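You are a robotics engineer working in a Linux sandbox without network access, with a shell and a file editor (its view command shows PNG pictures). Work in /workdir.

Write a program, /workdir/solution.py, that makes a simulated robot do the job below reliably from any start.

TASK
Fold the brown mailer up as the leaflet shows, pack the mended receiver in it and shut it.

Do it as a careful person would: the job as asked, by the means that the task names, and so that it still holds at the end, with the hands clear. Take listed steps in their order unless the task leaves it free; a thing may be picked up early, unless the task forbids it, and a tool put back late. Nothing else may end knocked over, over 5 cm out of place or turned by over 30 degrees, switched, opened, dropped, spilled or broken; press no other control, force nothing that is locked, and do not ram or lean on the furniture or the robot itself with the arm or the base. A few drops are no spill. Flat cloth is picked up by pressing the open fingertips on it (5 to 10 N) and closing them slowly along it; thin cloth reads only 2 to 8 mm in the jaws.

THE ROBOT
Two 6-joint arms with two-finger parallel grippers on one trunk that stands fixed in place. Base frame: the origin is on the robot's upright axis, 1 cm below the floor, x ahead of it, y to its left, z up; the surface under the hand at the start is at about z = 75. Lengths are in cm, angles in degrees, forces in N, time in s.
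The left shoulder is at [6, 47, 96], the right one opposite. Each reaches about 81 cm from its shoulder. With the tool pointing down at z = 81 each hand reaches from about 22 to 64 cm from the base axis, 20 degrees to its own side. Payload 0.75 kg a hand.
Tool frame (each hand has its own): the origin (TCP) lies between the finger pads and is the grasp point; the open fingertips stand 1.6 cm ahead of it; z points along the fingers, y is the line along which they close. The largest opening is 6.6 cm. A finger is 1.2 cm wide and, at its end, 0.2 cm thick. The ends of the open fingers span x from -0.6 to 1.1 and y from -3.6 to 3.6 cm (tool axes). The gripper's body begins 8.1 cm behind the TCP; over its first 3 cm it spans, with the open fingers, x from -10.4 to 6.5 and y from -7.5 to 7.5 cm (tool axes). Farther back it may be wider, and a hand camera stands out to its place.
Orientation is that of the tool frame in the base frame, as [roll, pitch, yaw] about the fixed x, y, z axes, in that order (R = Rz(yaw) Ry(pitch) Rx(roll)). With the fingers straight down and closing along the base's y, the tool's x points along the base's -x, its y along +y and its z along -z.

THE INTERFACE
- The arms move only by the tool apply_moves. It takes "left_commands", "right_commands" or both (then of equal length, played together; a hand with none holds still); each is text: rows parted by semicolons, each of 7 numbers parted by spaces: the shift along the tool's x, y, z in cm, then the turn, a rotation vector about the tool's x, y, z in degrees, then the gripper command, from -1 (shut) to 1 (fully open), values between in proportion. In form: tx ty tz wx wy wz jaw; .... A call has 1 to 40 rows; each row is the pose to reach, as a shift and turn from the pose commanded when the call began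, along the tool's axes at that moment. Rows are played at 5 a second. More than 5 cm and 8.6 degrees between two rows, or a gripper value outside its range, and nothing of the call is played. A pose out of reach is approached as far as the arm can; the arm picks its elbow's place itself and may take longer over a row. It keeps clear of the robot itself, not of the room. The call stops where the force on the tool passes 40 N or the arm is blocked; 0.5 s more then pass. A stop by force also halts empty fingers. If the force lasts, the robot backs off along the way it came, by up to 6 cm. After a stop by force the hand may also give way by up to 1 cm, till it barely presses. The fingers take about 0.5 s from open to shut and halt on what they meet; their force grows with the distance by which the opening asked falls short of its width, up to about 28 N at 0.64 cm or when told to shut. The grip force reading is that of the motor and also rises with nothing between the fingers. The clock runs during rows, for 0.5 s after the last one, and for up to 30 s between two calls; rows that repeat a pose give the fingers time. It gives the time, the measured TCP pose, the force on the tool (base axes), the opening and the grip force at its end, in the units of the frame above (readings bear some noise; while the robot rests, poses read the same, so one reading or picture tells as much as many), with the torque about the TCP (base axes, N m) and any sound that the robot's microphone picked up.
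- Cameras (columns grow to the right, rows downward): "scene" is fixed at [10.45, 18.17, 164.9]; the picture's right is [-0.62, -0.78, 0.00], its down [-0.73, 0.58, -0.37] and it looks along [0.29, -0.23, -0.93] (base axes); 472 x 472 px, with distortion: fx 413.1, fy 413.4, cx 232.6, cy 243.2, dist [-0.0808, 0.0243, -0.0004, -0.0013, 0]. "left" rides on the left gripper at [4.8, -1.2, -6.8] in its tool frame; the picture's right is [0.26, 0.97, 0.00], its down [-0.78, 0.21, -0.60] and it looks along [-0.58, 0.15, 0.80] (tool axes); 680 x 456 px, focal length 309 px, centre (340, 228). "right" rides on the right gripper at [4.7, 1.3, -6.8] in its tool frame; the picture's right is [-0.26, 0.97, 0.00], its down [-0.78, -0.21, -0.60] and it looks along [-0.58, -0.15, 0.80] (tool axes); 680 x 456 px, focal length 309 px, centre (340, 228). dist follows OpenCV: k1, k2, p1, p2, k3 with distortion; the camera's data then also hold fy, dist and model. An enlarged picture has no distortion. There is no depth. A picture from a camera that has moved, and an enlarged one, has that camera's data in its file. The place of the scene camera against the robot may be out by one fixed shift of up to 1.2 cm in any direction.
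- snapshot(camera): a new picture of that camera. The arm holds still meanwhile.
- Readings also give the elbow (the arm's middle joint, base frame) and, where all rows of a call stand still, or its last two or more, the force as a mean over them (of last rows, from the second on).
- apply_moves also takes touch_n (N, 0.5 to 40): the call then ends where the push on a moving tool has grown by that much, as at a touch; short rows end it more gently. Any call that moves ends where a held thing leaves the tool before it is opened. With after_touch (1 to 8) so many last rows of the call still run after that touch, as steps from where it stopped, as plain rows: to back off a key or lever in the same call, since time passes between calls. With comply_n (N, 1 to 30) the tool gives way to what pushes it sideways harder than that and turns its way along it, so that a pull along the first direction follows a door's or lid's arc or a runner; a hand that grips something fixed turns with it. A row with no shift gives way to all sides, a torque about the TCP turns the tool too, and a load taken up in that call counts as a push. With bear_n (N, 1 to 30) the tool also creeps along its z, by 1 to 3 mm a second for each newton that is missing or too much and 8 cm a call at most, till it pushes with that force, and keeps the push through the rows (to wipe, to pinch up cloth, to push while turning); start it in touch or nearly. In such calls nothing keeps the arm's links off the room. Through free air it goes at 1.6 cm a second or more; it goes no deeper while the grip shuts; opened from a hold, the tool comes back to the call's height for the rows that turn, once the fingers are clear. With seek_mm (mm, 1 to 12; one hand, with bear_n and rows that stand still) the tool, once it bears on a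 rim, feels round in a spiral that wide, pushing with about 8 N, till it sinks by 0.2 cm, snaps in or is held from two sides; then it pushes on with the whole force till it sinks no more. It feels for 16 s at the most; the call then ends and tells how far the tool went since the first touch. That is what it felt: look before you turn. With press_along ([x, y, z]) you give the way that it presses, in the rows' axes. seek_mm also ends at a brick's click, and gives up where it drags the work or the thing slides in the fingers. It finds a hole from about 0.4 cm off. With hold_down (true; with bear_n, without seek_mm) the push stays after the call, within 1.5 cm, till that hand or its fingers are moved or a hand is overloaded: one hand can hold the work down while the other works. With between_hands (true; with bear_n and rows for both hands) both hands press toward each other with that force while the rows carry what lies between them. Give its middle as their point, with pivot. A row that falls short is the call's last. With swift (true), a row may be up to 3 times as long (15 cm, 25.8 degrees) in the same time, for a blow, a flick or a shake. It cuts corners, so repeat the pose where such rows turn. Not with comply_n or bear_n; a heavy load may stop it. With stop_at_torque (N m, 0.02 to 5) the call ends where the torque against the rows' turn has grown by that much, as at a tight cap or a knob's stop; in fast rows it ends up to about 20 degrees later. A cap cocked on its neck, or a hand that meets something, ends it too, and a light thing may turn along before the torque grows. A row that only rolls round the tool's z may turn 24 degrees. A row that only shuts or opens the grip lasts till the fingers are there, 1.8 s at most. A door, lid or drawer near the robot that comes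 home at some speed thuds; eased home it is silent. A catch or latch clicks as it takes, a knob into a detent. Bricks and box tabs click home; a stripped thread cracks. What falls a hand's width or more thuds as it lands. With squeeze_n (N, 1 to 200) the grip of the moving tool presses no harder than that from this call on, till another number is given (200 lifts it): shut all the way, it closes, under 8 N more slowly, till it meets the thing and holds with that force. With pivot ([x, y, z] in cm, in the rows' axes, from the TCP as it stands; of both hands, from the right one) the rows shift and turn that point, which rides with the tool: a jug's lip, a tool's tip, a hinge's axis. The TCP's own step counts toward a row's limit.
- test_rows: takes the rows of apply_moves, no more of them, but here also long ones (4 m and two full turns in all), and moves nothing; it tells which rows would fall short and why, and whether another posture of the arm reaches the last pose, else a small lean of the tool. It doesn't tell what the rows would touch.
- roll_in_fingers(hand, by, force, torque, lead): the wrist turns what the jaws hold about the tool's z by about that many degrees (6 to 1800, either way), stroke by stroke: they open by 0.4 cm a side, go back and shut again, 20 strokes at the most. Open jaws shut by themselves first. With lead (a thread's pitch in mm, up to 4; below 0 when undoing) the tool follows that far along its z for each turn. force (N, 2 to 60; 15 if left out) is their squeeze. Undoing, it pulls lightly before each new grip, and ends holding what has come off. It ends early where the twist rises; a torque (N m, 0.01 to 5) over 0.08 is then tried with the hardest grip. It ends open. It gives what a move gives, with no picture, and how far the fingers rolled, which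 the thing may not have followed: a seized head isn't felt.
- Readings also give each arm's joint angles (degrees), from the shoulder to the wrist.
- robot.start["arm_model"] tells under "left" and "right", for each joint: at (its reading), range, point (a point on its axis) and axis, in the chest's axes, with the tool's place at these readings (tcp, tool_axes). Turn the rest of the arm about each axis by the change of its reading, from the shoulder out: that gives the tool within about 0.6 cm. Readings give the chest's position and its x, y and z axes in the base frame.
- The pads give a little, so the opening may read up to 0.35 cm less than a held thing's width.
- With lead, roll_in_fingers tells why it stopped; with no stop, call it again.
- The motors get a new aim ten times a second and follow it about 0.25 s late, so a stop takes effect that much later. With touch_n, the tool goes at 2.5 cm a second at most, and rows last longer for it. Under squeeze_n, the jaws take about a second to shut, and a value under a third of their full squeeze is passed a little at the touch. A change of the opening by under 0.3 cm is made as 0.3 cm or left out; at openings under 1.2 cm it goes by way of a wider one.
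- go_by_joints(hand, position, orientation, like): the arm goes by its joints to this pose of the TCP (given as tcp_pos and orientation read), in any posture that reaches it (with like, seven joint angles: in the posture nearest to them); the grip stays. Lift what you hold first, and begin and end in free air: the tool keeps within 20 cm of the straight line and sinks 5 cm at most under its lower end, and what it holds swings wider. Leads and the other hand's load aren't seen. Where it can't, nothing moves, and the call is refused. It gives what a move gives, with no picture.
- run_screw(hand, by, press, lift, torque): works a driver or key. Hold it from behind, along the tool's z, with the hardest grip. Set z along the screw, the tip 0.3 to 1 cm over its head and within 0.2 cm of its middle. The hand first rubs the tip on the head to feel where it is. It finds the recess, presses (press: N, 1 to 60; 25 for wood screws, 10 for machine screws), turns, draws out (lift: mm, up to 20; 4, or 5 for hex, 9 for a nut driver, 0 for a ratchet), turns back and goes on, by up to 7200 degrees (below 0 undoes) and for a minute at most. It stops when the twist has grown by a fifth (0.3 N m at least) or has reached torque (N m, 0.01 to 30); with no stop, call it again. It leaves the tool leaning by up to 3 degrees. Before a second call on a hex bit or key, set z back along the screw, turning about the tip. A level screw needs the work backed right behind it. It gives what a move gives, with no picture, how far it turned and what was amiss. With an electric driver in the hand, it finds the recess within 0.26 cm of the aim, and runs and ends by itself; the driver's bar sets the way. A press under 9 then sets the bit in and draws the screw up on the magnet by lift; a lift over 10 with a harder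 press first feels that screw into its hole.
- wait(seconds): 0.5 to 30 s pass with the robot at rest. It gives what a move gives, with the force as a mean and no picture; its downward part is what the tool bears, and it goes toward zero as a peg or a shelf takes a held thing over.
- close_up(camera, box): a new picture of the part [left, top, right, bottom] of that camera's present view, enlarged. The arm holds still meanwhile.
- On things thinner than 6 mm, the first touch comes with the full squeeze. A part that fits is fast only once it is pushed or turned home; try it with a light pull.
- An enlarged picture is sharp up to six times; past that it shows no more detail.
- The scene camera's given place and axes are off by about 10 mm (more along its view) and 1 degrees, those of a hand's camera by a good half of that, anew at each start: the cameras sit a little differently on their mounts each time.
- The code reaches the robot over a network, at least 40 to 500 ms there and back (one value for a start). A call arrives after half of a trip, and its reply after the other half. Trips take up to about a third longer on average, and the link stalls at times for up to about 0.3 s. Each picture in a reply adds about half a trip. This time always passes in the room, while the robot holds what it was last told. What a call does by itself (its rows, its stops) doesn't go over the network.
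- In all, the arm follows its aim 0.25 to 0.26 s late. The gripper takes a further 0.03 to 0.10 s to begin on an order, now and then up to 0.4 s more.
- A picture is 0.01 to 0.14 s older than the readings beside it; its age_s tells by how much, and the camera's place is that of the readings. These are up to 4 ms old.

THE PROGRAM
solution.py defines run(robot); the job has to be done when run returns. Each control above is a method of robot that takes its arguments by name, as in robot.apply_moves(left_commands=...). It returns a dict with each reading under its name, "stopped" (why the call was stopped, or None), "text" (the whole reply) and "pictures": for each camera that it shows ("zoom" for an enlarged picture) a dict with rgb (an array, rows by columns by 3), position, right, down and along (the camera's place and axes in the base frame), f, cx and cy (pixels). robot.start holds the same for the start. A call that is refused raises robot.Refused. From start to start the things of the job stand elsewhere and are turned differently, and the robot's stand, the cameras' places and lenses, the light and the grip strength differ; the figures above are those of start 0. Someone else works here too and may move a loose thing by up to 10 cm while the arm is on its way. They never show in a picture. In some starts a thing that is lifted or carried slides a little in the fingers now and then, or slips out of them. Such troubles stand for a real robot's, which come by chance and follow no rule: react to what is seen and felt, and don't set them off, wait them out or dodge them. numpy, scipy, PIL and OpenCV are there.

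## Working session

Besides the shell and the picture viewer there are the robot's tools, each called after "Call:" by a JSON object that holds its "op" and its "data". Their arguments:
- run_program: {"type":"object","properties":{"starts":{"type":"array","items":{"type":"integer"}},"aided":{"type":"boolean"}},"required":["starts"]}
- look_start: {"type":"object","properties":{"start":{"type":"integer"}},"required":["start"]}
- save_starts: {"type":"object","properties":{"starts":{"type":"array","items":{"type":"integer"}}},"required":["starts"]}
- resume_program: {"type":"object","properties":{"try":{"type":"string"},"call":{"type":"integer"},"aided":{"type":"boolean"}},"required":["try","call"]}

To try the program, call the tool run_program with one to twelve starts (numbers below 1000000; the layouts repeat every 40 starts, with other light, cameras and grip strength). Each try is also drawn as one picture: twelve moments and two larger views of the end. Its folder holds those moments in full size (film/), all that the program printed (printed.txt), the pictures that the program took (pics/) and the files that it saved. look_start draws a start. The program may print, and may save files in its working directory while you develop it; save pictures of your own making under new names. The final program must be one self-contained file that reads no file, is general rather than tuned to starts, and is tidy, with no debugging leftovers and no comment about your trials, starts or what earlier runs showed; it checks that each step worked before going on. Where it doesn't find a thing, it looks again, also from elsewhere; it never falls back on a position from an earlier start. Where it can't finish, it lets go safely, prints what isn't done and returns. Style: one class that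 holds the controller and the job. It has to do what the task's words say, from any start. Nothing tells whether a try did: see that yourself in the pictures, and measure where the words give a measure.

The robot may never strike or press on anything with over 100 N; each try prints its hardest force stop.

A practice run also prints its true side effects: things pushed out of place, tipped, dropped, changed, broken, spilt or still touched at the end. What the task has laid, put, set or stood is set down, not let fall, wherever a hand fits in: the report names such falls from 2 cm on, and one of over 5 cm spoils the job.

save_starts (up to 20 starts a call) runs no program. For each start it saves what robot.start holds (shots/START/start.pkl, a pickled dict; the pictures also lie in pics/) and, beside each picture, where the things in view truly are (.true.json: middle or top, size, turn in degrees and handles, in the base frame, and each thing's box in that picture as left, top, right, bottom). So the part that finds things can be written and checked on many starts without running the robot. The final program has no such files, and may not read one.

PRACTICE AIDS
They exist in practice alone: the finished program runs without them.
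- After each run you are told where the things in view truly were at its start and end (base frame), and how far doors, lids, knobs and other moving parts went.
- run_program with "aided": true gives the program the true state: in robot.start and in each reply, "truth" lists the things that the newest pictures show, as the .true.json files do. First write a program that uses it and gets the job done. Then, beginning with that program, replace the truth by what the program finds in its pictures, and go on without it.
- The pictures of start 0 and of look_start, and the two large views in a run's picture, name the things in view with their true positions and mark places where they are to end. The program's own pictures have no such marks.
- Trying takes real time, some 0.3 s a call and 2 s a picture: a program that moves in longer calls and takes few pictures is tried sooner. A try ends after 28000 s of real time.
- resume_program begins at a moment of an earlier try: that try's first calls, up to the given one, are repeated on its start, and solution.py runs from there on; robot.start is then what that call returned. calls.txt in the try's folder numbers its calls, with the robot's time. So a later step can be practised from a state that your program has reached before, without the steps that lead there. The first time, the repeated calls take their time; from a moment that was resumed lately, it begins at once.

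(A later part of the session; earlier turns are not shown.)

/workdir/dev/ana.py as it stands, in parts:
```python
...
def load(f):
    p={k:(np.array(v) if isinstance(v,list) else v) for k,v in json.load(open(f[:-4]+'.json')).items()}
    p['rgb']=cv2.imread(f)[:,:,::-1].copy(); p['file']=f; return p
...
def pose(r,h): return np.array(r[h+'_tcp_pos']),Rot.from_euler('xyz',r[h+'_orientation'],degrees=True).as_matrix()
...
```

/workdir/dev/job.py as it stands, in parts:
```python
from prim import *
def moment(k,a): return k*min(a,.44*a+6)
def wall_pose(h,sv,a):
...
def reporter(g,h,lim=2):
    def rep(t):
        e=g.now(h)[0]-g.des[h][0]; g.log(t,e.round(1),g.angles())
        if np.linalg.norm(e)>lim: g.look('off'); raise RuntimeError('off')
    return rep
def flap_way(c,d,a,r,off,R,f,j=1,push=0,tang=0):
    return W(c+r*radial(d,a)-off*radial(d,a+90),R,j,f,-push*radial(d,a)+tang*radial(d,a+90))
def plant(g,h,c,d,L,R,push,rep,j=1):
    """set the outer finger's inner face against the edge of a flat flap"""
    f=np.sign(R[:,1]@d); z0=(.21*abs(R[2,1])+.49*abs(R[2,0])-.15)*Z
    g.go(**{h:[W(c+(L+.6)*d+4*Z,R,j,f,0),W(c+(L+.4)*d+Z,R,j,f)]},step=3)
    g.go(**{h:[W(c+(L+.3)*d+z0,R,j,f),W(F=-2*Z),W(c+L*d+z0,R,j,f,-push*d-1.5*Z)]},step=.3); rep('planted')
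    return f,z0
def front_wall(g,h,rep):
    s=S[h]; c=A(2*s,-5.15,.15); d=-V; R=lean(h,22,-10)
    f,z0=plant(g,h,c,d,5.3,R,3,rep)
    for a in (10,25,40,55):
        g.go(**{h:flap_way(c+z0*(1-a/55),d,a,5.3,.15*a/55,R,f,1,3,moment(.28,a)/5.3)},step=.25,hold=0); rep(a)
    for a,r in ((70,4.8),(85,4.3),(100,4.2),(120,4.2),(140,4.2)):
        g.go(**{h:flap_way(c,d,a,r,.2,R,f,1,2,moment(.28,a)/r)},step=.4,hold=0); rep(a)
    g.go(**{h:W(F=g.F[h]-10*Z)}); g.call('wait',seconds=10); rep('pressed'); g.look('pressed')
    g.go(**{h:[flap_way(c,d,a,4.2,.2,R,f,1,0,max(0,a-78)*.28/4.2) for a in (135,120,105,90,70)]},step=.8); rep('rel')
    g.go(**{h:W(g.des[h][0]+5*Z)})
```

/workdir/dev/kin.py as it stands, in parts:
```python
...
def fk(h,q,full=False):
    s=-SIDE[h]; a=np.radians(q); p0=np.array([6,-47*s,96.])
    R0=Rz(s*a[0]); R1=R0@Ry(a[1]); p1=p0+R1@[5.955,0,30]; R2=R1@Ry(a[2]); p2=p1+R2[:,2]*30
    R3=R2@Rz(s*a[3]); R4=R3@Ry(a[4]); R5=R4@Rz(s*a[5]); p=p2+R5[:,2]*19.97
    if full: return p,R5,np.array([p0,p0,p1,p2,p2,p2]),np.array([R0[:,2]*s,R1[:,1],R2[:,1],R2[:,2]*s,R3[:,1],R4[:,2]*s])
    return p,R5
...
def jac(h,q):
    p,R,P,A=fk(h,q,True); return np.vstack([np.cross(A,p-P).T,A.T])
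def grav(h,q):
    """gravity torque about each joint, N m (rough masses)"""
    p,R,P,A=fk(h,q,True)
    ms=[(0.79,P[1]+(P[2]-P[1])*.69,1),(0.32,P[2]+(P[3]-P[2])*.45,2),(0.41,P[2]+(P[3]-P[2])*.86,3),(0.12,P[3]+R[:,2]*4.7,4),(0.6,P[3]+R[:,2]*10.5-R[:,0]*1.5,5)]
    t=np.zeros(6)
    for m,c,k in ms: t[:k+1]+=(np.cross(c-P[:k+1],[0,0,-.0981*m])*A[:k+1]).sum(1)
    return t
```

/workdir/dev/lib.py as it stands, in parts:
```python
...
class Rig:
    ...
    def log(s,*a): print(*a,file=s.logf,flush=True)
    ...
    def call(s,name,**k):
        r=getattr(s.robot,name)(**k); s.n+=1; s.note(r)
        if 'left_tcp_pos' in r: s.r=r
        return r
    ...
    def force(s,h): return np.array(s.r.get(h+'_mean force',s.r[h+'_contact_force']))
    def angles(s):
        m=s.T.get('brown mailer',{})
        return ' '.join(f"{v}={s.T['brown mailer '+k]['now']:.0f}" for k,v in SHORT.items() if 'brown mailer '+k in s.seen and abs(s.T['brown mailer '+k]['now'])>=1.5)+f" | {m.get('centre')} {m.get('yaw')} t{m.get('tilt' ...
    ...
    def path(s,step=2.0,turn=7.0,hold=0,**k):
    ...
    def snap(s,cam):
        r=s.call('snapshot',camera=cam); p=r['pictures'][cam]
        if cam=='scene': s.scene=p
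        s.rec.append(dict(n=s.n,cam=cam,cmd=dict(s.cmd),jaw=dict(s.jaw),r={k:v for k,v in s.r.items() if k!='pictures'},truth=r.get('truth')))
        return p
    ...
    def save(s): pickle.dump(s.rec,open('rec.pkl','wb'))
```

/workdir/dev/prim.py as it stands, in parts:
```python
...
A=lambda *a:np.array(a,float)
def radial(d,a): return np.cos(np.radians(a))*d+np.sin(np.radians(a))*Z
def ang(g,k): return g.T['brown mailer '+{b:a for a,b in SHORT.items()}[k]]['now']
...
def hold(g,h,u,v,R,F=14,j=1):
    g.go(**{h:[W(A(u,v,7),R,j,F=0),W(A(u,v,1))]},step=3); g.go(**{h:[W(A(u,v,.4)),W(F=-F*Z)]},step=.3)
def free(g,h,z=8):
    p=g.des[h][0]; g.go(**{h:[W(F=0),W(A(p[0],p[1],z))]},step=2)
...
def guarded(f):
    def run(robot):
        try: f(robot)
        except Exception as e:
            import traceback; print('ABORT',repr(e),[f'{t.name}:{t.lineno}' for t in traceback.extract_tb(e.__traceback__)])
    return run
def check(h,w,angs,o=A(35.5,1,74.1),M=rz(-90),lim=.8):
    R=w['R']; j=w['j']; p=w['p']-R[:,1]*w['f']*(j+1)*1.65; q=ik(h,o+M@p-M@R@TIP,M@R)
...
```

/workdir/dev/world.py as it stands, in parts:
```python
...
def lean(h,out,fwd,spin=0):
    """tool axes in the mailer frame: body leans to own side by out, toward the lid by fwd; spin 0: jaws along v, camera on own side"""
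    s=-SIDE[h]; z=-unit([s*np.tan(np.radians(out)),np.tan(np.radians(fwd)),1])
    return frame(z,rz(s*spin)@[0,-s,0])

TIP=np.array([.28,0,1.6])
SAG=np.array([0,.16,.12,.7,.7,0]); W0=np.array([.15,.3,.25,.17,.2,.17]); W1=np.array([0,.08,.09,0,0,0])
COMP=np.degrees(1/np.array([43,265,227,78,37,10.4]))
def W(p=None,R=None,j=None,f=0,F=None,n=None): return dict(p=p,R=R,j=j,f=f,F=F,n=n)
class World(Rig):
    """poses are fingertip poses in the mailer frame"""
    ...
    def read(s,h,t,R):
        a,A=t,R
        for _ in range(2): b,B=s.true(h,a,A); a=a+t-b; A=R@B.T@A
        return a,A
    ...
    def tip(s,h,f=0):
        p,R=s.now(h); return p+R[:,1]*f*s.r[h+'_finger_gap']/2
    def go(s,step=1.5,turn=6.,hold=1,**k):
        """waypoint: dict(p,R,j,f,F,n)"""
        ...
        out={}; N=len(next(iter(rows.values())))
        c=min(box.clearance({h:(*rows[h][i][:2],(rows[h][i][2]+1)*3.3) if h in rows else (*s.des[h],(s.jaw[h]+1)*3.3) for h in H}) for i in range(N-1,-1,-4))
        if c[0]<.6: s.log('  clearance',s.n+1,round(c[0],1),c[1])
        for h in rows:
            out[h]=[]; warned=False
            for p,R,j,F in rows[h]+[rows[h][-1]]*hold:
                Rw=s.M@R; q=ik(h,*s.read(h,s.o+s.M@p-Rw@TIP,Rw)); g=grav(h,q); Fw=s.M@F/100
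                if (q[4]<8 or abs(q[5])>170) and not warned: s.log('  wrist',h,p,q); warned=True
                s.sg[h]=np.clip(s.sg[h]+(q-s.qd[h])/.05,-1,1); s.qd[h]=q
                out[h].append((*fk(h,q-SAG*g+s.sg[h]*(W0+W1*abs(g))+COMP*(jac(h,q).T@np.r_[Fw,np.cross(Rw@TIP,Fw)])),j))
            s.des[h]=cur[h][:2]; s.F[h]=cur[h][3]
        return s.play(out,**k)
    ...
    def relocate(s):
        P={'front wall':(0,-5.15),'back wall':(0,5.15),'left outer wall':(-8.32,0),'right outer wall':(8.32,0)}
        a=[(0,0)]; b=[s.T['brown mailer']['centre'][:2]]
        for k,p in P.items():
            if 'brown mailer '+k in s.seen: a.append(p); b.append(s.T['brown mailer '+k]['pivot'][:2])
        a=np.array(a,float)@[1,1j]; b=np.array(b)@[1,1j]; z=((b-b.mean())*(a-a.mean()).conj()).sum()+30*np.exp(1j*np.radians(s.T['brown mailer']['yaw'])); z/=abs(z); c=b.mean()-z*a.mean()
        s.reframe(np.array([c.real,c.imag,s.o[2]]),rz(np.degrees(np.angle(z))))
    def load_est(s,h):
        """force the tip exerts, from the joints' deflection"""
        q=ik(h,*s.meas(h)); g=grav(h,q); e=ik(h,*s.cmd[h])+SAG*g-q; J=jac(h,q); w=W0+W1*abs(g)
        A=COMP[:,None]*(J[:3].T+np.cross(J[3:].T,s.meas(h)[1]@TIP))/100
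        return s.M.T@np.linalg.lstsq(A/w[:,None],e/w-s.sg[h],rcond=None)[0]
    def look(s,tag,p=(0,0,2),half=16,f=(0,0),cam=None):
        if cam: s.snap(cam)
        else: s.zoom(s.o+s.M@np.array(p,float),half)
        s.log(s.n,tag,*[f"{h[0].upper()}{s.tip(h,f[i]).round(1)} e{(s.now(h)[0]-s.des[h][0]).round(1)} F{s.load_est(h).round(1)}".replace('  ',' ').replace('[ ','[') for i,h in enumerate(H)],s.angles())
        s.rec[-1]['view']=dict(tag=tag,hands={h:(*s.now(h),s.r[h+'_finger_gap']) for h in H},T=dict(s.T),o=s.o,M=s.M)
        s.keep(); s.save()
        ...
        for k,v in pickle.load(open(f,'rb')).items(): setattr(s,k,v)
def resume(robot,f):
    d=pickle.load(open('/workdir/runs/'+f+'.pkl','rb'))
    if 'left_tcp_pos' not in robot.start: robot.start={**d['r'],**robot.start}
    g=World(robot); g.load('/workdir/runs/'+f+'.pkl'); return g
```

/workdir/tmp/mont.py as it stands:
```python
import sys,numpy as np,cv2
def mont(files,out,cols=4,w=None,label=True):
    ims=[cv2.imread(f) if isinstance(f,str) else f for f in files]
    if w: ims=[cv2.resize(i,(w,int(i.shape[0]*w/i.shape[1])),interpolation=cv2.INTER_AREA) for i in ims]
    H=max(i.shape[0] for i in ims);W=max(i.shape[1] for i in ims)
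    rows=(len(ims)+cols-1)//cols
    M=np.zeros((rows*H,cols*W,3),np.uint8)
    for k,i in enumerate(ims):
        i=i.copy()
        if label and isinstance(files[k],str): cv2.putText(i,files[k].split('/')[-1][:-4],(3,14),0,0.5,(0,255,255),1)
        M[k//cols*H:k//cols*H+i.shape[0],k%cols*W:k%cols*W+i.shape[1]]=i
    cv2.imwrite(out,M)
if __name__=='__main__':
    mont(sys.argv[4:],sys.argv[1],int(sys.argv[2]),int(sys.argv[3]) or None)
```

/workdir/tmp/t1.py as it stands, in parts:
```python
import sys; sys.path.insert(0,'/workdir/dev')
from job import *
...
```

Call:
{"op": "resume_program", "data": {"try": "020_start21", "call": 10, "aided": true}}

```text
start 21: the program ran to its end; ended at 62 s after 19 calls; force stops 0; side effects: post box is still touched; picture: runs/047_start21/film.png
truly, at the start (base frame, cm): brown mailer middle [37.2, 6.4, 74.3], turned -95.0 degrees; mended receiver middle [53.9, -18.9, 75.3], turned -1.0 degrees; brown mailer inside top [37.6, 6.4, 74.4], turned -95.0 degrees; brown mailer left front ear middle [30.4, 17.2, 74.3], turned to -0.0 degrees (shut 90.0, open 0.0); brown mailer left outer wall middle [38.1, 17.4, 74.3], turned to -0.0 degrees (shut 90.0, open 0.0); brown mailer front wall middle [29.4, 7.1, 74.3], turned to 0.0 degrees (shut 90.0, open 0.0); brown mailer left wall top middle [38.4, 20.3, 74.3], turned to -0.0 degrees (shut 90.0, open 0.0); brown mailer left inner wall middle [38.6, 23.2, 74.3], turned to -0.0 degrees (shut 90.0, open 0.0); brown mailer left back ear middle [45.7, 15.9, 74.3], turned to 0.0 degrees (shut 90.0, open 0.0); brown mailer back wall middle [45.0, 5.7, 74.3], turned to -0.0 degrees (shut 90.0, open 0.0); brown mailer right front ear middle [28.7, -3.1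, 74.3], turned to -0.0 degrees (shut 90.0, open 0.0); brown mailer right outer wall middle [36.3, -4.6, 74.3], turned to -0.0 degrees (shut 90.0, open 0.0); brown mailer right inner wall middle [35.8, -10.4, 74.3], turned to -0.0 degrees (shut 90.0, open 0.0); brown mailer right wall top middle [36.0, -7.5, 74.3], turned to -0.0 degrees (shut 90.0, open 0.0); brown mailer left lid wing middle [53.4, 14.2, 74.3], turned to 0.0 degrees (shut 90.0, open 0.0); brown mailer right back ear middle [44.0, -4.4, 74.3], turned to 0.0 degrees (shut 90.0, open 0.0)
truly, at the end (base frame, cm): brown mailer middle [35.9, 0.8, 74.3], turned -91.0 degrees; mended receiver middle [53.9, -18.9, 75.3], turned -1.0 degrees; brown mailer inside top [36.3, 0.8, 74.4], turned -91.0 degrees; brown mailer back wall middle [43.7, 0.7, 74.3], turned to 0.0 degrees (shut 90.0, open 0.0); brown mailer right back ear middle [43.5, -9.5, 74.3], turned to 0.0 degrees (shut 90.0, open 0.0); brown mailer right outer wall middle [35.8, -10.2, 74.3], turned to 0.0 degrees (shut 90.0, open 0.0); brown mailer left outer wall middle [36.0, 11.8, 74.3], turned to 0.0 degrees (shut 90.0, open 0.0); brown mailer left back ear middle [43.7, 10.9, 74.3], turned to 0.0 degrees (shut 90.0, open 0.0); brown mailer front wall middle [28.2, 0.9, 74.3], turned to -0.0 degrees (shut 90.0, open 0.0); brown mailer right wall top middle [35.8, -13.2, 74.3], turned to 0.6 degrees (shut 90.0, open 0.0); brown mailer left wall top middle [36.1, 14.8, 74.3], turned to 0.3 degrees (shut 90.0, open 0.0); brown mailer left front ear middle [28.4, 11.1, 74.3], turned to 0.0 degrees (shut 90.0, open 0.0); brown mailer right front ear middle [28.2, -9.3, 74.3], turned to 0.0 degrees (shut 90.0, open 0.0); brown mailer right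 inner wall middle [35.8, -16.1, 74.3], turned to -0.0 degrees (shut 90.0, open 0.0); brown mailer lid middle [51.4, 0.6, 74.3], turned to -0.0 degrees (shut 90.0, open 0.0); brown mailer left inner wall middle [36.1, 17.7, 74.3], turned to -0.0 degrees (shut 90.0, open 0.0)
truly, parts that move: brown mailer left front ear turns from 90 (shut) to 0 (open) degrees: -0 at the start, -0 to -0 on the way, 0 at the end; brown mailer left outer wall turns from 90 (shut) to 0 (open) degrees: -0 at the start, -0 to -0 on the way, 0 at the end; brown mailer front wall turns from 90 (shut) to 0 (open) degrees: 0 at the start, 0 to 0 on the way, -0 at the end; brown mailer left wall top turns from 90 (shut) to 0 (open) degrees: -0 at the start, -0 to 0.3 on the way, 0.3 at the end; brown mailer left inner wall turns from 90 (shut) to 0 (open) degrees: -0 at the start, -0 to -0 on the way, -0 at the end; brown mailer left back ear turns from 90 (shut) to 0 (open) degrees: 0 at the start, 0 to 0 on the way, 0 at the end; brown mailer back wall turns from 90 (shut) to 0 (open) degrees: -0 at the start, -0 to -0 on the way, 0 at the end; brown mailer right front ear turns from 90 (shut) to 0 (open) degrees: -0 at the start, -0 to -0 on the way, 0 at the end
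ABORT RuntimeError('off') ['run:110', 'run:8', 'front_wall:50', 'rep:33']
```

```bash
cd /workdir && ./show 3 400
```

```text
runs/047_start21
13 start L[-20.1 -0.1 13.8] e[-0.1 -0.1 -0.2] F[-1.1 -1.2 -2.8] R[11.8 -0.1 7.4] e[-0.1 -0.  0.1] F[0.8 -0.4 1.3]  | [35.8, 0.7, 74.3] -90.0 t0
planted [ 0.1 -0.   0. ]  | [35.9, 0.8, 74.3] -90.0 t0
10 [-0.4  1.9  0.3]  | [35.9, 0.8, 74.3] -91.0 t0
25 [-0.4  1.7  0.3]  | [35.9, 0.8, 74.3] -91.0 t0
40 [-0.5  1.5  0.2]  | [35.9, 0.8, 74.3] -91.0 t0
55 [-0.6  1.5  0.2]  | [35.9, 0.8, 74.3] -91.0 t0
70 [-0.6  1.4  0.1]  | [35.9, 0.8, 74.3] -91.0 t0
85 [-0.8  1.4  0. ]  | [35.9, 0.8, 74.3] -91.0 t0
100 [-0.8  1.4 -0.2]  | [35.9, 0.8, 74.3] -91.0 t0
120 [-0.8  1.  -0.4]  | [35.9, 0.8, 74.3] -91.0 t0
140 [-0.7  0.2 -0.7]  | [35.9, 0.8, 74.3] -91.0 t0
pressed [-1.5 -0.3 -2.1]  | [35.9, 0.8, 74.3] -91.0 t0
29 off L[-3.7 0.9 1.4] e[-1.5 -0.3 -2.1] F[-0.3 -0. -1.9] R[3.4 3.3 0.7] e[-0.6 0.1 0.3] F[10.  -7.5 -11.9]  | [35.9, 0.8, 74.3] -91.0 t0
ABORT RuntimeError('off') ['run:110', 'run:8', 'front_wall:50', 'rep:33']
```

```bash
cd /workdir && cat > solution.py <<'E'
import sys; sys.path.insert(0,'/workdir/dev')
from job import *
@guarded
def run(robot):
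    g=resume(robot,'020_start21/state10'); h='left'; o='right'
    g.go(left=W(A(-20,0,14))); g.look('start'); g.relocate()
    hold(g,o,4,3.2,lean("right",45,0),14,0)
    c=A(-2.5,-5.15,.15); d=-V
    for out,fwd,spin,push,down in ((22,-10,0,3,2),(22,-10,0,3,5),(22,0,0,3,5),(0,-10,-180,3,2),(0,-10,-180,3,5),(0,0,-180,3,2),(0,8,-180,3,2),(0,-20,-180,3,2),(0,0,-180,1.5,2)):
        R=lean(h,out,fwd,spin); L=[]
        if spin and g.des[h][1][0,0]<0: g.go(left=[W(A(-8,-7,5),lean(h,0,0,-90)),W(A(-8,-7,5),R)])
        rep=lambda t:L.append(f"{(g.now(h)[0]-g.des[h][0])[1:].round(2)}{ang(g,'FW'):.1f}")
        f,z0=plant(g,h,c,d,5.3,R,push,rep)
        g.go(left=W(F=-push*d-down*Z)); rep(0)
        if down==2 and fwd==-10: g.snap(h)
        g.go(left=W(F=-push*d,n=3)); rep(0)
        for a in (3,9):
            g.go(**{h:flap_way(c+z0,d,a,5.3,0,R,f,1,push,moment(.28,a)/5.3)},step=.1,hold=0); rep(a)
        g.go(left=[W(F=0),W(g.des[h][0]+d+Z)])
        g.log(out,fwd,spin,push,down,*L,g.angles()); g.relocate()
E
```

```text
(no output)
```

Call:
{"op": "resume_program", "data": {"try": "020_start21", "call": 10, "aided": true}}

```text
start 21: the program ran to its end; ended at 125 s after 58 calls; force stops 0; side effects: post box is still touched; post box back is still touched; picture: runs/048_start21/film.png
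truly, at the start (base frame, cm): brown mailer middle [37.2, 6.4, 74.3], turned -95.0 degrees; mended receiver middle [53.9, -18.9, 75.3], turned -1.0 degrees; brown mailer inside top [37.6, 6.4, 74.4], turned -95.0 degrees; brown mailer left front ear middle [30.4, 17.2, 74.3], turned to -0.0 degrees (shut 90.0, open 0.0); brown mailer left outer wall middle [38.1, 17.4, 74.3], turned to -0.0 degrees (shut 90.0, open 0.0); brown mailer front wall middle [29.4, 7.1, 74.3], turned to 0.0 degrees (shut 90.0, open 0.0); brown mailer left wall top middle [38.4, 20.3, 74.3], turned to -0.0 degrees (shut 90.0, open 0.0); brown mailer left inner wall middle [38.6, 23.2, 74.3], turned to -0.0 degrees (shut 90.0, open 0.0); brown mailer left back ear middle [45.7, 15.9, 74.3], turned to 0.0 degrees (shut 90.0, open 0.0); brown mailer back wall middle [45.0, 5.7, 74.3], turned to -0.0 degrees (shut 90.0, open 0.0); brown mailer right front ear middle [28.7, -3.1, 74.3], turned to -0.0 degrees (shut 90.0, open 0.0); brown mailer right outer wall middle [36.3, -4.6, 74.3], turned to -0.0 degrees (shut 90.0, open 0.0); brown mailer right inner wall middle [35.8, -10.4, 74.3], turned to -0.0 degrees (shut 90.0, open 0.0); brown mailer right wall top middle [36.0, -7.5, 74.3], turned to -0.0 degrees (shut 90.0, open 0.0); brown mailer left lid wing middle [53.4, 14.2, 74.3], turned to 0.0 degrees (shut 90.0, open 0.0); brown mailer right back ear middle [44.0, -4.4, 74.3], turned to 0.0 degrees (shut 90.0, open 0.0)
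truly, at the end (base frame, cm): brown mailer middle [36.3, 0.8, 74.3], turned -92.0 degrees; mended receiver middle [53.9, -18.9, 75.3], turned -1.0 degrees; brown mailer inside top [36.7, 0.7, 74.4], turned -92.0 degrees; brown mailer front wall middle [28.5, 1.0, 74.3], turned to 0.4 degrees (shut 90.0, open 0.0); brown mailer back wall middle [44.1, 0.5, 74.3], turned to 0.0 degrees (shut 90.0, open 0.0); brown mailer right back ear middle [43.6, -9.7, 74.3], turned to 0.0 degrees (shut 90.0, open 0.0); brown mailer right outer wall middle [36.0, -10.2, 74.3], turned to 0.0 degrees (shut 90.0, open 0.0); brown mailer left front ear middle [28.9, 11.2, 74.3], turned to 0.0 degrees (shut 90.0, open 0.0); brown mailer right wall top middle [35.9, -13.2, 74.3], turned to 0.5 degrees (shut 90.0, open 0.0); brown mailer left outer wall middle [36.6, 11.8, 74.3], turned to 0.1 degrees (shut 90.0, open 0.0); brown mailer right front ear middle [28.3, -9.3, 74.3], turned to 0.0 degrees (shut 90.0, open 0.0); brown mailer right inner wall middle [35.8, -16.1, 74.3], turned to -0.0 degrees (shut 90.0, open 0.0); brown mailer lid middle [51.7, 0.3, 74.3], turned to -0.0 degrees (shut 90.0, open 0.0); brown mailer right lid wing middle [51.5, -8.8, 74.3], turned to 0.0 degrees (shut 90.0, open 0.0); brown mailer left wall top middle [36.7, 14.7, 74.3], turned to 0.3 degrees (shut 90.0, open 0.0); brown mailer left back ear middle [44.2, 10.8, 74.3], turned to 0.0 degrees (shut 90.0, open 0.0)
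truly, parts that move: brown mailer left front ear turns from 90 (shut) to 0 (open) degrees: -0 at the start, -0 to -0 on the way, 0 at the end; brown mailer left outer wall turns from 90 (shut) to 0 (open) degrees: -0 at the start, -0 to 0.1 on the way, 0.1 at the end; brown mailer front wall turns from 90 (shut) to 0 (open) degrees: 0 at the start, 0 to 5.4 on the way, 0.4 at the end; brown mailer left wall top turns from 90 (shut) to 0 (open) degrees: -0 at the start, -0 to 0.3 on the way, 0.3 at the end; brown mailer left inner wall turns from 90 (shut) to 0 (open) degrees: -0 at the start, -0 to -0 on the way, -0 at the end; brown mailer left back ear turns from 90 (shut) to 0 (open) degrees: 0 at the start, 0 to 0 on the way, 0 at the end; brown mailer back wall turns from 90 (shut) to 0 (open) degrees: -0 at the start, -0 to -0 on the way, 0 at the end; brown mailer right front ear turns from 90 (shut) to 0 (open) degrees: -0 at the start, -0 to -0 on the way, 0 at the end
ABORT RuntimeError('short') ['run:110', 'run:13', 'plant:40', 'go:88', 'play:52']
```

```bash
cd /workdir && ./show 3 500
```

```text
runs/048_start21
13 start L[-20.1 -0.1 13.9] e[-0.1 -0.1 -0.1] F[0.3 -0.1 -7.6] R[11.8 -0.1 7.4] e[-0.1 -0.  0.1] F[0.8 -0.4 1.3]  | [35.8, 0.7, 74.3] -90.0 t0
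22 -10 0 3 2 [-0.08  0.02]0.0 [-0.09  0.02]0.0 [-0.06  0.02]0.0 [1.69 0.38]-0.0 [1.67 0.46]-0.0  | [35.9, 0.8, 74.3] -90.0 t0
22 -10 0 3 5 [-0.14  0.02]-0.0 [-0.05  0.  ]0.0 [-0.    0.02]0.0 [1.75 0.33]-0.0 [1.64 0.31]-0.0  | [36.1, 0.8, 74.3] -91.0 t0
22 0 0 3 5 [0.21 0.28]-0.0 [0.25 0.25]-0.0 [0.25 0.25]-0.0 [1.74 0.28]-0.0 [1.8  0.17]-0.0  | [36.1, 0.8, 74.3] -91.0 t0
0 -10 -180 3 2 [-0.34 -0.09]0.0 [-0.34 -0.09]0.0 [-0.33 -0.09]0.0 [-0.22 -0.31]0.5 [-0.22 -0.38]5.4  | [36.2, 0.8, 74.3] -91.0 t0
0 -10 -180 3 5 [-0.32 -0.1 ]-0.0 [-0.32 -0.11]-0.0 [-0.32 -0.11]0.0 [-0.3  -0.35]0.2 [-0.34 -0.48]4.5  | [36.2, 0.8, 74.3] -91.0 t0
0 0 -180 3 2 [-0.34  0.24]0.7 [-0.34  0.24]0.7 [-0.33  0.25]0.7 [1.69 0.22]0.4 [1.7  0.27]0.4  | [36.2, 0.8, 74.3] -91.0 t0
0 8 -180 3 2 [-0.05  1.1 ]0.4 [-0.06  1.1 ]0.4 [-0.05  1.1 ]0.4 [1.81 0.81]0.4 [1.58 0.29]0.4  | [36.3, 0.8, 74.3] -92.0 t0
  wrist left [-2.5  -7.95  5.28] [ 70.57  33.11  93.73 -24.73  47.31 175.41]
  !! 68  ['left hand out of reach, approached as far as the arm can: row 10 (row 10: joint 6 at its end (1 is at the shoulder); short by 0.3 cm and 1.0 degrees)']
ABORT RuntimeError('short') ['run:110', 'run:13', 'plant:40', 'go:88', 'play:52']
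```

```bash
cd /workdir && python3 - <<'E'
import cv2,glob,sys
sys.path.insert(0,'tmp')
from mont import mont
fs=sorted(glob.glob('runs/048_start21/pics/*left.png'))[-2:]; print(fs)
mont([cv2.imread(f) for f in fs],'tmp/b.png',2)
E
```

```text
['runs/048_start21/pics/026_left.png', 'runs/048_start21/pics/056_left.png']
```

View /workdir/tmp/b.png

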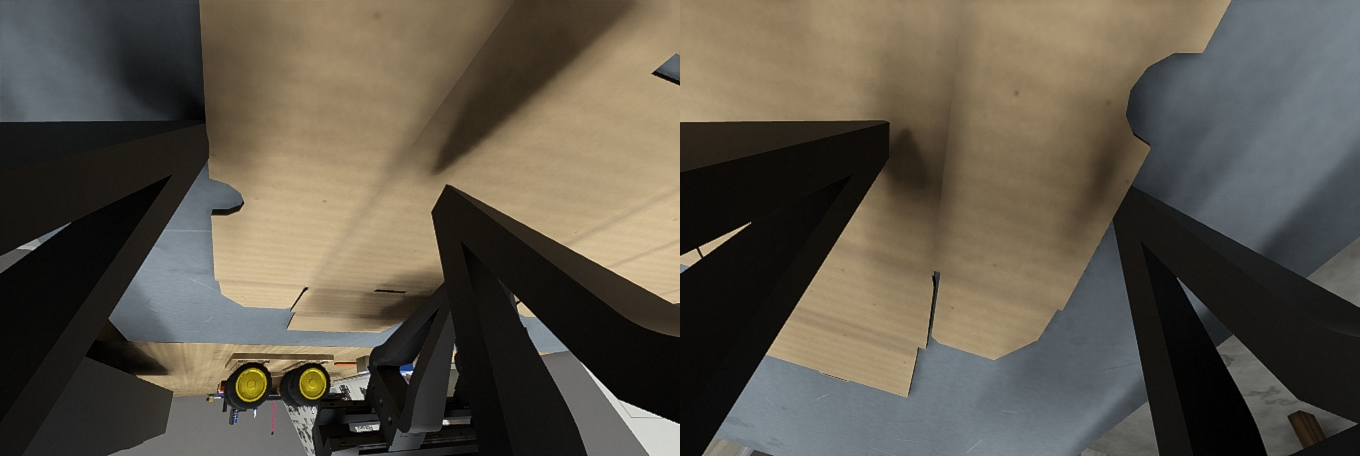

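```bash
cd /workdir && python3 - <<'E'
s=open('dev/job.py').read()
s=s.replace("R=lean(h,22,-10)\n","R=lean(h,0,-10)\n").replace("c=A(2*s,-5.15","c=A(2.5*s,-5.15")
s=s.replace("""        g.go(**{h:flap_way(c,d,a,r,.2,R,f,1,2""","""        R=lean(h,np.interp(a,[70,120],[0,25]),-10); g.go(**{h:flap_way(c,d,a,r,.2,R,f,1,2""")
open('dev/job.py','w').write(s)
E
cat > solution.py <<'E'
import sys; sys.path.insert(0,'/workdir/dev')
from job import *
@guarded
def run(robot):
    g=resume(robot,'020_start21/state10'); h='left'; o='right'; rep=reporter(g,h)
    g.go(left=W(A(-20,0,14))); g.look('start'); g.relocate()
    hold(g,o,4,3.2,lean('right',45,0),14,0)
    front_wall(g,h,rep)
    g.go(left=W(A(-19,0,10))); free(g,o); g.look('FW'); g.relocate()
E
```

```text
(no output)
```

Call:
{"op": "resume_program", "data": {"try": "020_start21", "call": 10, "aided": true}}

```text
start 21: the program ran to its end; ended at 62 s after 19 calls; force stops 0; side effects: post box is still touched; picture: runs/049_start21/film.png
truly, at the start (base frame, cm): brown mailer middle [37.2, 6.4, 74.3], turned -95.0 degrees; mended receiver middle [53.9, -18.9, 75.3], turned -1.0 degrees; brown mailer inside top [37.6, 6.4, 74.4], turned -95.0 degrees; brown mailer left front ear middle [30.4, 17.2, 74.3], turned to -0.0 degrees (shut 90.0, open 0.0); brown mailer left outer wall middle [38.1, 17.4, 74.3], turned to -0.0 degrees (shut 90.0, open 0.0); brown mailer front wall middle [29.4, 7.1, 74.3], turned to 0.0 degrees (shut 90.0, open 0.0); brown mailer left wall top middle [38.4, 20.3, 74.3], turned to -0.0 degrees (shut 90.0, open 0.0); brown mailer left inner wall middle [38.6, 23.2, 74.3], turned to -0.0 degrees (shut 90.0, open 0.0); brown mailer left back ear middle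 [45.7, 15.9, 74.3], turned to 0.0 degrees (shut 90.0, open 0.0); brown mailer back wall middle [45.0, 5.7, 74.3], turned to -0.0 degrees (shut 90.0, open 0.0); brown mailer right front ear middle [28.7, -3.1, 74.3], turned to -0.0 degrees (shut 90.0, open 0.0); brown mailer right outer wall middle [36.3, -4.6, 74.3], turned to -0.0 degrees (shut 90.0, open 0.0); brown mailer right inner wall middle [35.8, -10.4, 74.3], turned to -0.0 degrees (shut 90.0, open 0.0); brown mailer right wall top middle [36.0, -7.5, 74.3], turned to -0.0 degrees (shut 90.0, open 0.0); brown mailer left lid wing middle [53.4, 14.2, 74.3], turned to 0.0 degrees (shut 90.0, open 0.0); brown mailer right back ear middle [44.0, -4.4, 74.3], turned to 0.0 degrees (shut 90.0, open 0.0)
truly, at the end (base frame, cm): brown mailer middle [35.9, 0.8, 74.3], turned -90.0 degrees; mended receiver middle [53.9, -18.9, 75.3], turned -1.0 degrees; brown mailer inside top [36.3, 0.8, 74.4], turned -90.0 degrees; brown mailer back wall middle [43.7, 0.8, 74.3], turned to 0.0 degrees (shut 90.0, open 0.0); brown mailer left outer wall middle [35.9, 11.8, 74.3], turned to 0.0 degrees (shut 90.0, open 0.0); brown mailer right back ear middle [43.5, -9.5, 74.3], turned to 0.0 degrees (shut 90.0, open 0.0); brown mailer right outer wall middle [35.8, -10.2, 74.3], turned to 0.0 degrees (shut 90.0, open 0.0); brown mailer left back ear middle [43.6, 11.0, 74.3], turned to 0.0 degrees (shut 90.0, open 0.0); brown mailer left wall top middle [36.0, 14.8, 74.3], turned to 0.3 degrees (shut 90.0, open 0.0); brown mailer front wall middle [28.1, 0.8, 74.3], turned to -0.0 degrees (shut 90.0, open 0.0); brown mailer right wall top middle [35.8, -13.2, 74.3], turned to 0.6 degrees (shut 90.0, open 0.0); brown mailer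 left front ear middle [28.3, 11.0, 74.3], turned to 0.0 degrees (shut 90.0, open 0.0); brown mailer right front ear middle [28.2, -9.4, 74.3], turned to 0.0 degrees (shut 90.0, open 0.0); brown mailer left inner wall middle [36.0, 17.7, 74.3], turned to -0.0 degrees (shut 90.0, open 0.0); brown mailer right inner wall middle [35.8, -16.1, 74.3], turned to -0.0 degrees (shut 90.0, open 0.0); brown mailer lid middle [51.3, 0.7, 74.3], turned to -0.0 degrees (shut 90.0, open 0.0)
truly, parts that move: brown mailer left front ear turns from 90 (shut) to 0 (open) degrees: -0 at the start, -0 to -0 on the way, 0 at the end; brown mailer left outer wall turns from 90 (shut) to 0 (open) degrees: -0 at the start, -0 to -0 on the way, 0 at the end; brown mailer front wall turns from 90 (shut) to 0 (open) degrees: 0 at the start, 0 to 6.4 on the way, -0 at the end; brown mailer left wall top turns from 90 (shut) to 0 (open) degrees: -0 at the start, -0 to 0.3 on the way, 0.3 at the end; brown mailer left inner wall turns from 90 (shut) to 0 (open) degrees: -0 at the start, -0 to -0 on the way, -0 at the end; brown mailer left back ear turns from 90 (shut) to 0 (open) degrees: 0 at the start, 0 to 0 on the way, 0 at the end; brown mailer back wall turns from 90 (shut) to 0 (open) degrees: -0 at the start, -0 to -0 on the way, 0 at the end; brown mailer right front ear turns from 90 (shut) to 0 (open) degrees: -0 at the start, -0 to -0 on the way, 0 at the end
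ABORT RuntimeError('off') ['run:110', 'run:8', 'front_wall:50', 'rep:33']
```

```bash
cd /workdir && ./show 3 400
```

```text
runs/049_start21
13 start L[-20.1 -0.1 13.9] e[-0.1 -0.1 -0.1] F[0.3 -0.1 -7.6] R[11.8 -0.1 7.4] e[-0.1 -0.  0.1] F[0.8 -0.4 1.3]  | [35.8, 0.7, 74.3] -90.0 t0
planted [-0.1 -0.1 -0.1]  | [35.8, 0.8, 74.3] -90.0 t0
10 [-0.1 -0.1 -0.4] FW=6 | [35.9, 0.8, 74.3] -90.0 t0
25 [-0.6  1.8  0.1]  | [35.9, 0.8, 74.3] -90.0 t0
40 [-0.6  1.5  0.1]  | [35.9, 0.8, 74.3] -90.0 t0
55 [-0.7  1.5  0.1]  | [35.9, 0.8, 74.3] -90.0 t0
70 [-0.6  1.4  0.1]  | [35.9, 0.8, 74.3] -90.0 t0
85 [-0.9  1.5 -0. ]  | [35.9, 0.8, 74.3] -90.0 t0
100 [-0.9  1.3 -0.2]  | [35.9, 0.8, 74.3] -90.0 t0
120 [-0.9  1.  -0.4]  | [35.9, 0.8, 74.3] -90.0 t0
140 [-0.7  0.2 -0.6]  | [35.9, 0.8, 74.3] -90.0 t0
pressed [-1.3 -0.3 -2. ]  | [35.9, 0.8, 74.3] -90.0 t0
29 off L[-4.  0.9 1.5] e[-1.3 -0.3 -2. ] F[0.5 0.4 -6.1] R[3.4 3.3 0.7] e[-0.6 0.1 0.3] F[9.1 -6.9 -12.1]  | [35.9, 0.8, 74.3] -90.0 t0
ABORT RuntimeError('off') ['run:110', 'run:8', 'front_wall:50', 'rep:33']
```

```bash
cd /workdir && cat > solution.py <<'E'
import sys; sys.path.insert(0,'/workdir/dev')
from job import *
@guarded
def run(robot):
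    g=resume(robot,'020_start21/state10'); h='left'; o='right'
    g.go(left=W(A(-20,0,14))); g.look('start'); g.relocate()
    hold(g,o,2,3.2,lean("right",45,0),15,0)
    c=A(-2.2,-5.15,.15); d=-V
    for fwd,push,creep in ((-10,3,1),(-10,5,1),(-10,1.5,0),(-10,3,0),(-20,3,0),(-5,3,0),(-10,4.5,0),(-10,6,0),(-10,8,0)):
        R=lean(h,0,fwd,0); L=[]
        f,z0=plant(g,h,c,d,5.3,R,push,lambda t:0); t0=g.tip(h,f); L.append(t0[1:].round(2))
        def rep():
            a=ang(g,'FW'); e=g.tip(h,f)-t0-5.3*(radial(d,a)-d); L.append(f"{a:.1f}({e@radial(d,a):.2f},{e@radial(d,a+90):.2f})"); return e@radial(d,a)<-.7
        for a in (4,6,8) if creep else range(4,20,2):
            g.go(**{h:flap_way(c+z0,d,a,5.3,0,R,f,1,push,moment(.28,a)/5.3)},step=.1,hold=0)
            if rep(): break
        else:
            for i in range(3*creep): g.call('wait',seconds=3); L.append('w'); rep()
        g.go(left=[W(F=0),W(g.des[h][0]+d+Z)])
        g.log(fwd,push,*L,g.angles()); g.relocate()
E
```

```text
(no output)
```

Call:
{"op": "resume_program", "data": {"try": "020_start21", "call": 10, "aided": true}}

```text
start 21: the program ran to its end; ended at 156 s after 81 calls; force stops 0; side effects: post box is still touched; picture: runs/050_start21/film.png
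truly, at the start (base frame, cm): brown mailer middle [37.2, 6.4, 74.3], turned -95.0 degrees; mended receiver middle [53.9, -18.9, 75.3], turned -1.0 degrees; brown mailer inside top [37.6, 6.4, 74.4], turned -95.0 degrees; brown mailer left front ear middle [30.4, 17.2, 74.3], turned to -0.0 degrees (shut 90.0, open 0.0); brown mailer left outer wall middle [38.1, 17.4, 74.3], turned to -0.0 degrees (shut 90.0, open 0.0); brown mailer front wall middle [29.4, 7.1, 74.3], turned to 0.0 degrees (shut 90.0, open 0.0); brown mailer left wall top middle [38.4, 20.3, 74.3], turned to -0.0 degrees (shut 90.0, open 0.0); brown mailer left inner wall middle [38.6, 23.2, 74.3], turned to -0.0 degrees (shut 90.0, open 0.0); brown mailer left back ear middle [45.7, 15.9, 74.3], turned to 0.0 degrees (shut 90.0, open 0.0); brown mailer back wall middle [45.0, 5.7, 74.3], turned to -0.0 degrees (shut 90.0, open 0.0); brown mailer right front ear middle [28.7, -3.1, 74.3], turned to -0.0 degrees (shut 90.0, open 0.0); brown mailer right outer wall middle [36.3, -4.6, 74.3], turned to -0.0 degrees (shut 90.0, open 0.0); brown mailer right inner wall middle [35.8, -10.4, 74.3], turned to -0.0 degrees (shut 90.0, open 0.0); brown mailer right wall top middle [36.0, -7.5, 74.3], turned to -0.0 degrees (shut 90.0, open 0.0); brown mailer left lid wing middle [53.4, 14.2, 74.3], turned to 0.0 degrees (shut 90.0, open 0.0); brown mailer right back ear middle [44.0, -4.4, 74.3], turned to 0.0 degrees (shut 90.0, open 0.0)
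truly, at the end (base frame, cm): brown mailer middle [38.4, 0.5, 74.3], turned -93.0 degrees; mended receiver middle [53.9, -18.9, 75.3], turned -1.0 degrees; brown mailer inside top [38.8, 0.5, 74.4], turned -93.0 degrees; brown mailer front wall middle [30.6, 0.9, 74.3], turned to 0.6 degrees (shut 90.0, open 0.0); brown mailer back wall middle [46.2, 0.1, 74.3], turned to 0.0 degrees (shut 90.0, open 0.0); brown mailer right outer wall middle [37.8, -10.5, 74.3], turned to 0.1 degrees (shut 90.0, open 0.0); brown mailer left front ear middle [31.3, 11.1, 74.3], turned to 0.0 degrees (shut 90.0, open 0.0); brown mailer right back ear middle [45.5, -10.1, 74.3], turned to 0.1 degrees (shut 90.0, open 0.0); brown mailer right front ear middle [30.2, -9.3, 74.3], turned to 0.0 degrees (shut 90.0, open 0.0); brown mailer right wall top middle [37.6, -13.5, 74.3], turned to 0.5 degrees (shut 90.0, open 0.0); brown mailer left outer wall middle [38.9, 11.5, 74.3], turned to 0.1 degrees (shut 90.0, open 0.0); brown mailer left back ear middle [46.6, 10.3, 74.3], turned to 0.0 degrees (shut 90.0, open 0.0); brown mailer right inner wall middle [37.4, -16.4, 74.3], turned to -0.0 degrees (shut 90.0, open 0.0); brown mailer lid middle [53.8, -0.3, 74.3], turned to -0.0 degrees (shut 90.0, open 0.0); brown mailer left wall top middle [39.1, 14.5, 74.3], turned to 0.3 degrees (shut 90.0, open 0.0); brown mailer right lid wing middle [53.4, -9.4, 74.3], turned to 0.0 degrees (shut 90.0, open 0.0)
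truly, parts that move: brown mailer left front ear turns from 90 (shut) to 0 (open) degrees: -0 at the start, -0 to -0 on the way, 0 at the end; brown mailer left outer wall turns from 90 (shut) to 0 (open) degrees: -0 at the start, -0 to 0.1 on the way, 0.1 at the end; brown mailer front wall turns from 90 (shut) to 0 (open) degrees: 0 at the start, 0 to 12.8 on the way, 0.6 at the end; brown mailer left wall top turns from 90 (shut) to 0 (open) degrees: -0 at the start, -0 to 0.3 on the way, 0.3 at the end; brown mailer left inner wall turns from 90 (shut) to 0 (open) degrees: -0 at the start, -0 to -0 on the way, -0 at the end; brown mailer left back ear turns from 90 (shut) to 0 (open) degrees: 0 at the start, 0 to 0 on the way, 0 at the end; brown mailer back wall turns from 90 (shut) to 0 (open) degrees: -0 at the start, -0 to -0 on the way, 0 at the end; brown mailer right front ear turns from 90 (shut) to 0 (open) degrees: -0 at the start, -0 to -0 on the way, 0 at the end
```

```bash
cd /workdir && ./show 3 500
```

```text
runs/050_start21
13 start L[-20.1 -0.1 13.9] e[-0.1 -0.1 -0.1] F[0.3 -0.1 -7.6] R[11.8 -0.1 7.4] e[-0.1 -0.  0.1] F[0.8 -0.4 1.3]  | [35.8, 0.7, 74.3] -90.0 t0
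-10 3 [-10.52  -0.02] 0.8(-0.00,0.04) 2.7(-0.02,0.02) 4.5(-0.01,0.03) w 4.5(-0.00,0.04) w 4.6(-0.01,0.03) w 4.6(-0.01,0.03)  | [35.9, 0.8, 74.3] -90.0 t0
-10 5 [-10.53  -0.01] 2.2(-0.08,-0.06) 2.3(-0.08,-0.06) 3.8(-0.09,-0.06) w 3.9(-0.09,-0.06) w 3.9(-0.10,-0.06) w 3.9(-0.10,-0.05)  | [36.1, 0.7, 74.3] -90.0 t0
-10 1.5 [-10.55  -0.  ] 3.0(0.01,-0.05) 3.7(-0.02,-0.05) 5.3(-0.02,-0.05) 6.7(-0.00,-0.07) 8.4(-0.00,-0.05) -0.0(-1.00,1.52)  | [36.2, 0.7, 74.3] -90.0 t0
-10 3 [-10.59  -0.02] 1.5(-0.05,0.01) 3.5(-0.05,0.02) 4.8(-0.06,-0.01) 6.4(-0.04,0.02) 8.3(-0.06,0.02) 9.9(-0.05,0.02) 10.2(-0.05,0.03) 0.0(-2.15,1.83)  | [36.2, 0.7, 74.3] -90.0 t0
-20 3 [-10.56   0.09] 0.4(-0.03,-0.00) 2.5(-0.02,-0.00) 4.4(-0.03,-0.02) 7.0(-0.03,-0.01) 0.2(-1.04,1.31)  | [36.2, 0.7, 74.3] -90.0 t0
-5 3 [-10.54  -0.04] 3.2(-0.06,0.02) 3.1(-0.07,0.02) 4.8(-0.15,0.08) 7.0(-0.13,0.08) 8.7(-0.15,0.09) -0.0(-2.02,1.64)  | [36.3, 0.7, 74.3] -90.0 t0
-10 4.5 [-10.52  -0.01] 0.8(-0.03,-0.01) 1.9(-0.03,0.01) 3.6(-0.03,0.02) 4.5(-0.04,0.02) 6.6(0.00,0.01) 8.8(-0.03,0.00) 10.1(0.00,0.02) 12.8(-0.01,0.01)  | [36.4, 0.7, 74.3] -90.0 t0
-10 6 [-10.46  -0.01] 0.6(-0.56,0.17) 2.2(-0.57,0.18) 1.1(-3.31,0.94)  | [37.0, 0.6, 74.3] -91.0 t0
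-10 8 [-10.03  -0.03] 3.4(-0.99,0.05)  | [38.4, 0.5, 74.3] -93.0 t0
```

```bash
cd /workdir && cat > tmp/t1.py <<'E'
import sys; sys.path.insert(0,'/workdir/dev')
from job import *
from ana import pose
rec=[r for r in pickle.load(open('runs/050_start21/rec.pkl','rb')) if 'cam' not in r]
for r in rec[1:7]+rec[-26:]:
    o=[r['n']]
    for h in H:
        t,R=pose(r['r'],h); q=ik(h,t,R); qc=ik(h,*r['cmd'][h]); g=grav(h,q)
        o+=[(t+R@TIP).round(2),(qc+SAG*g-q).round(2)]
    print(*o,np.array(r['r']['right_contact_force']).round())
print(W0+W1*abs(g),q)
E
python3 tmp/t1.py | sed 's/  */ /g; s/\[ /[/g'
```

```text
11 [35.06 20.09 88.19] [0.03 -0.75 0.18 -0.75 0.41 0.7 ] [35.13 -12. 81.53] [0.01 -0.63 -0.6 -0.16 0.35 0.13] [0. 0. -6.]
[0.15 0.8 0.51 0.17 0.2 0.17] [41.45 22.65 109.95 34.96 35.32 -76.77]
```

```bash
cd /workdir && python3 - <<'E'
s=open('dev/world.py').read()
old=s[s.index("                s.sg[h]=np.clip"):s.index("            s.des[h]=cur[h][:2]")]
new="""                tq=COMP*(jac(h,q).T@np.r_[Fw,np.cross(Rw@TIP,Fw)])
                s.sg[h]=np.clip(s.sg[h]+(q+tq-s.qd[h])/.05,-1,1); s.qd[h]=q+tq
                out[h].append((*fk(h,q-SAG*g+s.sg[h]*(W0+W1*abs(g))+tq),j))
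"""
s=s.replace(old,new)
s=s.replace("g=World(robot); g.load(","g=World(robot); LAST[:]=[g]; g.load(").replace("def resume(","LAST=[]\ndef resume(")
open('dev/world.py','w').write(s)
s=open('dev/prim.py').read()
s=s.replace("""for t in traceback.extract_tb(e.__traceback__)])
""","""for t in traceback.extract_tb(e.__traceback__)])
        for g in LAST: g.save()
""")
open('dev/prim.py','w').write(s)
s=open('dev/job.py').read()
s=s.replace("def moment(k,a): return k*min(a,.44*a+6)","def moment(k,a): return k*np.interp(a,[0,10,140],[0,48,60])")
open('dev/job.py','w').write(s)
E
cat > solution.py <<'E'
import sys; sys.path.insert(0,'/workdir/dev')
from job import *
@guarded
def run(robot):
    g=resume(robot,'020_start21/state10'); h='left'; o='right'
    g.go(left=W(A(-20,0,14))); g.look('start'); g.relocate()
    hold(g,o,2,3.2,lean("right",30,0),15,0)
    c=A(-2.2,-5.15,.15); d=-V
    for fwd,push in ((-10,4.5),):
        R=lean(h,0,fwd,0)
        f,z0=plant(g,h,c,d,5.3,R,push,lambda t:0); t0=g.tip(h,f)
        def rep(t):
            a=ang(g,'FW'); e=g.tip(h,f)-t0-5.3*(radial(d,a)-d); g.log(t,f"{a:.1f}({e[0]:.2f},{e@radial(d,a):.2f},{e@radial(d,a+90):.2f})",g.tip(o).round(2),g.load_est(h).round(1),g.force(h).round(1),g.T['brown mailer']['centre']); return e@radial(d,a)<-1.2
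        rep(0)
        for a in (3,6,9,12,16,20,26,34,42,50):
            g.go(**{h:flap_way(c+z0,d,a,5.3,0,R,f,1,push,moment(.28,a)/5.3)},step=.15,hold=0)
            if rep(a): break
        g.go(left=[W(F=0),W(g.des[h][0]+d+Z)])
        g.log(g.angles()); g.relocate()
E
```

```text
(no output)
```

Call:
{"op": "resume_program", "data": {"try": "020_start21", "call": 10, "aided": true}}

```text
start 21: the program ran to its end; ended at 49 s after 17 calls; force stops 0; side effects: post box is still touched; picture: runs/051_start21/film.png
truly, at the start (base frame, cm): brown mailer middle [37.2, 6.4, 74.3], turned -95.0 degrees; mended receiver middle [53.9, -18.9, 75.3], turned -1.0 degrees; brown mailer inside top [37.6, 6.4, 74.4], turned -95.0 degrees; brown mailer left front ear middle [30.4, 17.2, 74.3], turned to -0.0 degrees (shut 90.0, open 0.0); brown mailer left outer wall middle [38.1, 17.4, 74.3], turned to -0.0 degrees (shut 90.0, open 0.0); brown mailer front wall middle [29.4, 7.1, 74.3], turned to 0.0 degrees (shut 90.0, open 0.0); brown mailer left wall top middle [38.4, 20.3, 74.3], turned to -0.0 degrees (shut 90.0, open 0.0); brown mailer left inner wall middle [38.6, 23.2, 74.3], turned to -0.0 degrees (shut 90.0, open 0.0); brown mailer left back ear middle [45.7, 15.9, 74.3], turned to 0.0 degrees (shut 90.0, open 0.0); brown mailer back wall middle [45.0, 5.7, 74.3], turned to -0.0 degrees (shut 90.0, open 0.0); brown mailer right front ear middle [28.7, -3.1, 74.3], turned to -0.0 degrees (shut 90.0, open 0.0); brown mailer right outer wall middle [36.3, -4.6, 74.3], turned to -0.0 degrees (shut 90.0, open 0.0); brown mailer right inner wall middle [35.8, -10.4, 74.3], turned to -0.0 degrees (shut 90.0, open 0.0); brown mailer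 right wall top middle [36.0, -7.5, 74.3], turned to -0.0 degrees (shut 90.0, open 0.0); brown mailer left lid wing middle [53.4, 14.2, 74.3], turned to 0.0 degrees (shut 90.0, open 0.0); brown mailer right back ear middle [44.0, -4.4, 74.3], turned to 0.0 degrees (shut 90.0, open 0.0)
truly, at the end (base frame, cm): brown mailer middle [35.7, 0.5, 74.3], turned -90.0 degrees; mended receiver middle [53.9, -18.9, 75.3], turned -1.0 degrees; brown mailer inside top [36.1, 0.5, 74.4], turned -90.0 degrees; brown mailer back wall middle [43.5, 0.5, 74.3], turned to 0.2 degrees (shut 90.0, open 0.0); brown mailer front wall middle [27.9, 0.5, 74.7], turned to 9.8 degrees (shut 90.0, open 0.0); brown mailer right back ear middle [43.3, -9.8, 74.3], turned to 0.0 degrees (shut 90.0, open 0.0); brown mailer right outer wall middle [35.6, -10.5, 74.3], turned to 0.1 degrees (shut 90.0, open 0.0); brown mailer left front ear middle [28.1, 10.7, 74.7], turned to 0.0 degrees (shut 90.0, open 0.0); brown mailer right wall top middle [35.6, -13.5, 74.3], turned to 0.6 degrees (shut 90.0, open 0.0); brown mailer lid middle [51.1, 0.5, 74.3], turned to -0.0 degrees (shut 90.0, open 0.0); brown mailer left outer wall middle [35.7, 11.5, 74.3], turned to 0.0 degrees (shut 90.0, open 0.0); brown mailer right front ear middle [28.0, -9.7, 74.7], turned to 0.0 degrees (shut 90.0, open 0.0); brown mailer left back ear middle [43.3, 10.7, 74.3], turned to 0.0 degrees (shut 90.0, open 0.0); brown mailer right lid wing middle [51.2, -8.7, 74.3], turned to 0.0 degrees (shut 90.0, open 0.0); brown mailer left wall top middle [35.7, 14.5, 74.3], turned to 0.3 degrees (shut 90.0, open 0.0); brown mailer right inner wall middle [35.6, -16.4, 74.3], turned to -0.0 degrees (shut 90.0, open 0.0)
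truly, parts that move: brown mailer left front ear turns from 90 (shut) to 0 (open) degrees: -0 at the start, -0 to -0 on the way, 0 at the end; brown mailer left outer wall turns from 90 (shut) to 0 (open) degrees: -0 at the start, -0 to -0 on the way, 0 at the end; brown mailer front wall turns from 90 (shut) to 0 (open) degrees: 0 at the start, 0 to 30.6 on the way, 9.8 at the end; brown mailer left wall top turns from 90 (shut) to 0 (open) degrees: -0 at the start, -0 to 0.3 on the way, 0.3 at the end; brown mailer left inner wall turns from 90 (shut) to 0 (open) degrees: -0 at the start, -0 to -0 on the way, -0 at the end; brown mailer left back ear turns from 90 (shut) to 0 (open) degrees: 0 at the start, 0 to 0 on the way, 0 at the end; brown mailer back wall turns from 90 (shut) to 0 (open) degrees: -0 at the start, -0 to 0.4 on the way, 0.2 at the end; brown mailer right front ear turns from 90 (shut) to 0 (open) degrees: -0 at the start, -0 to -0 on the way, 0 at the end
```

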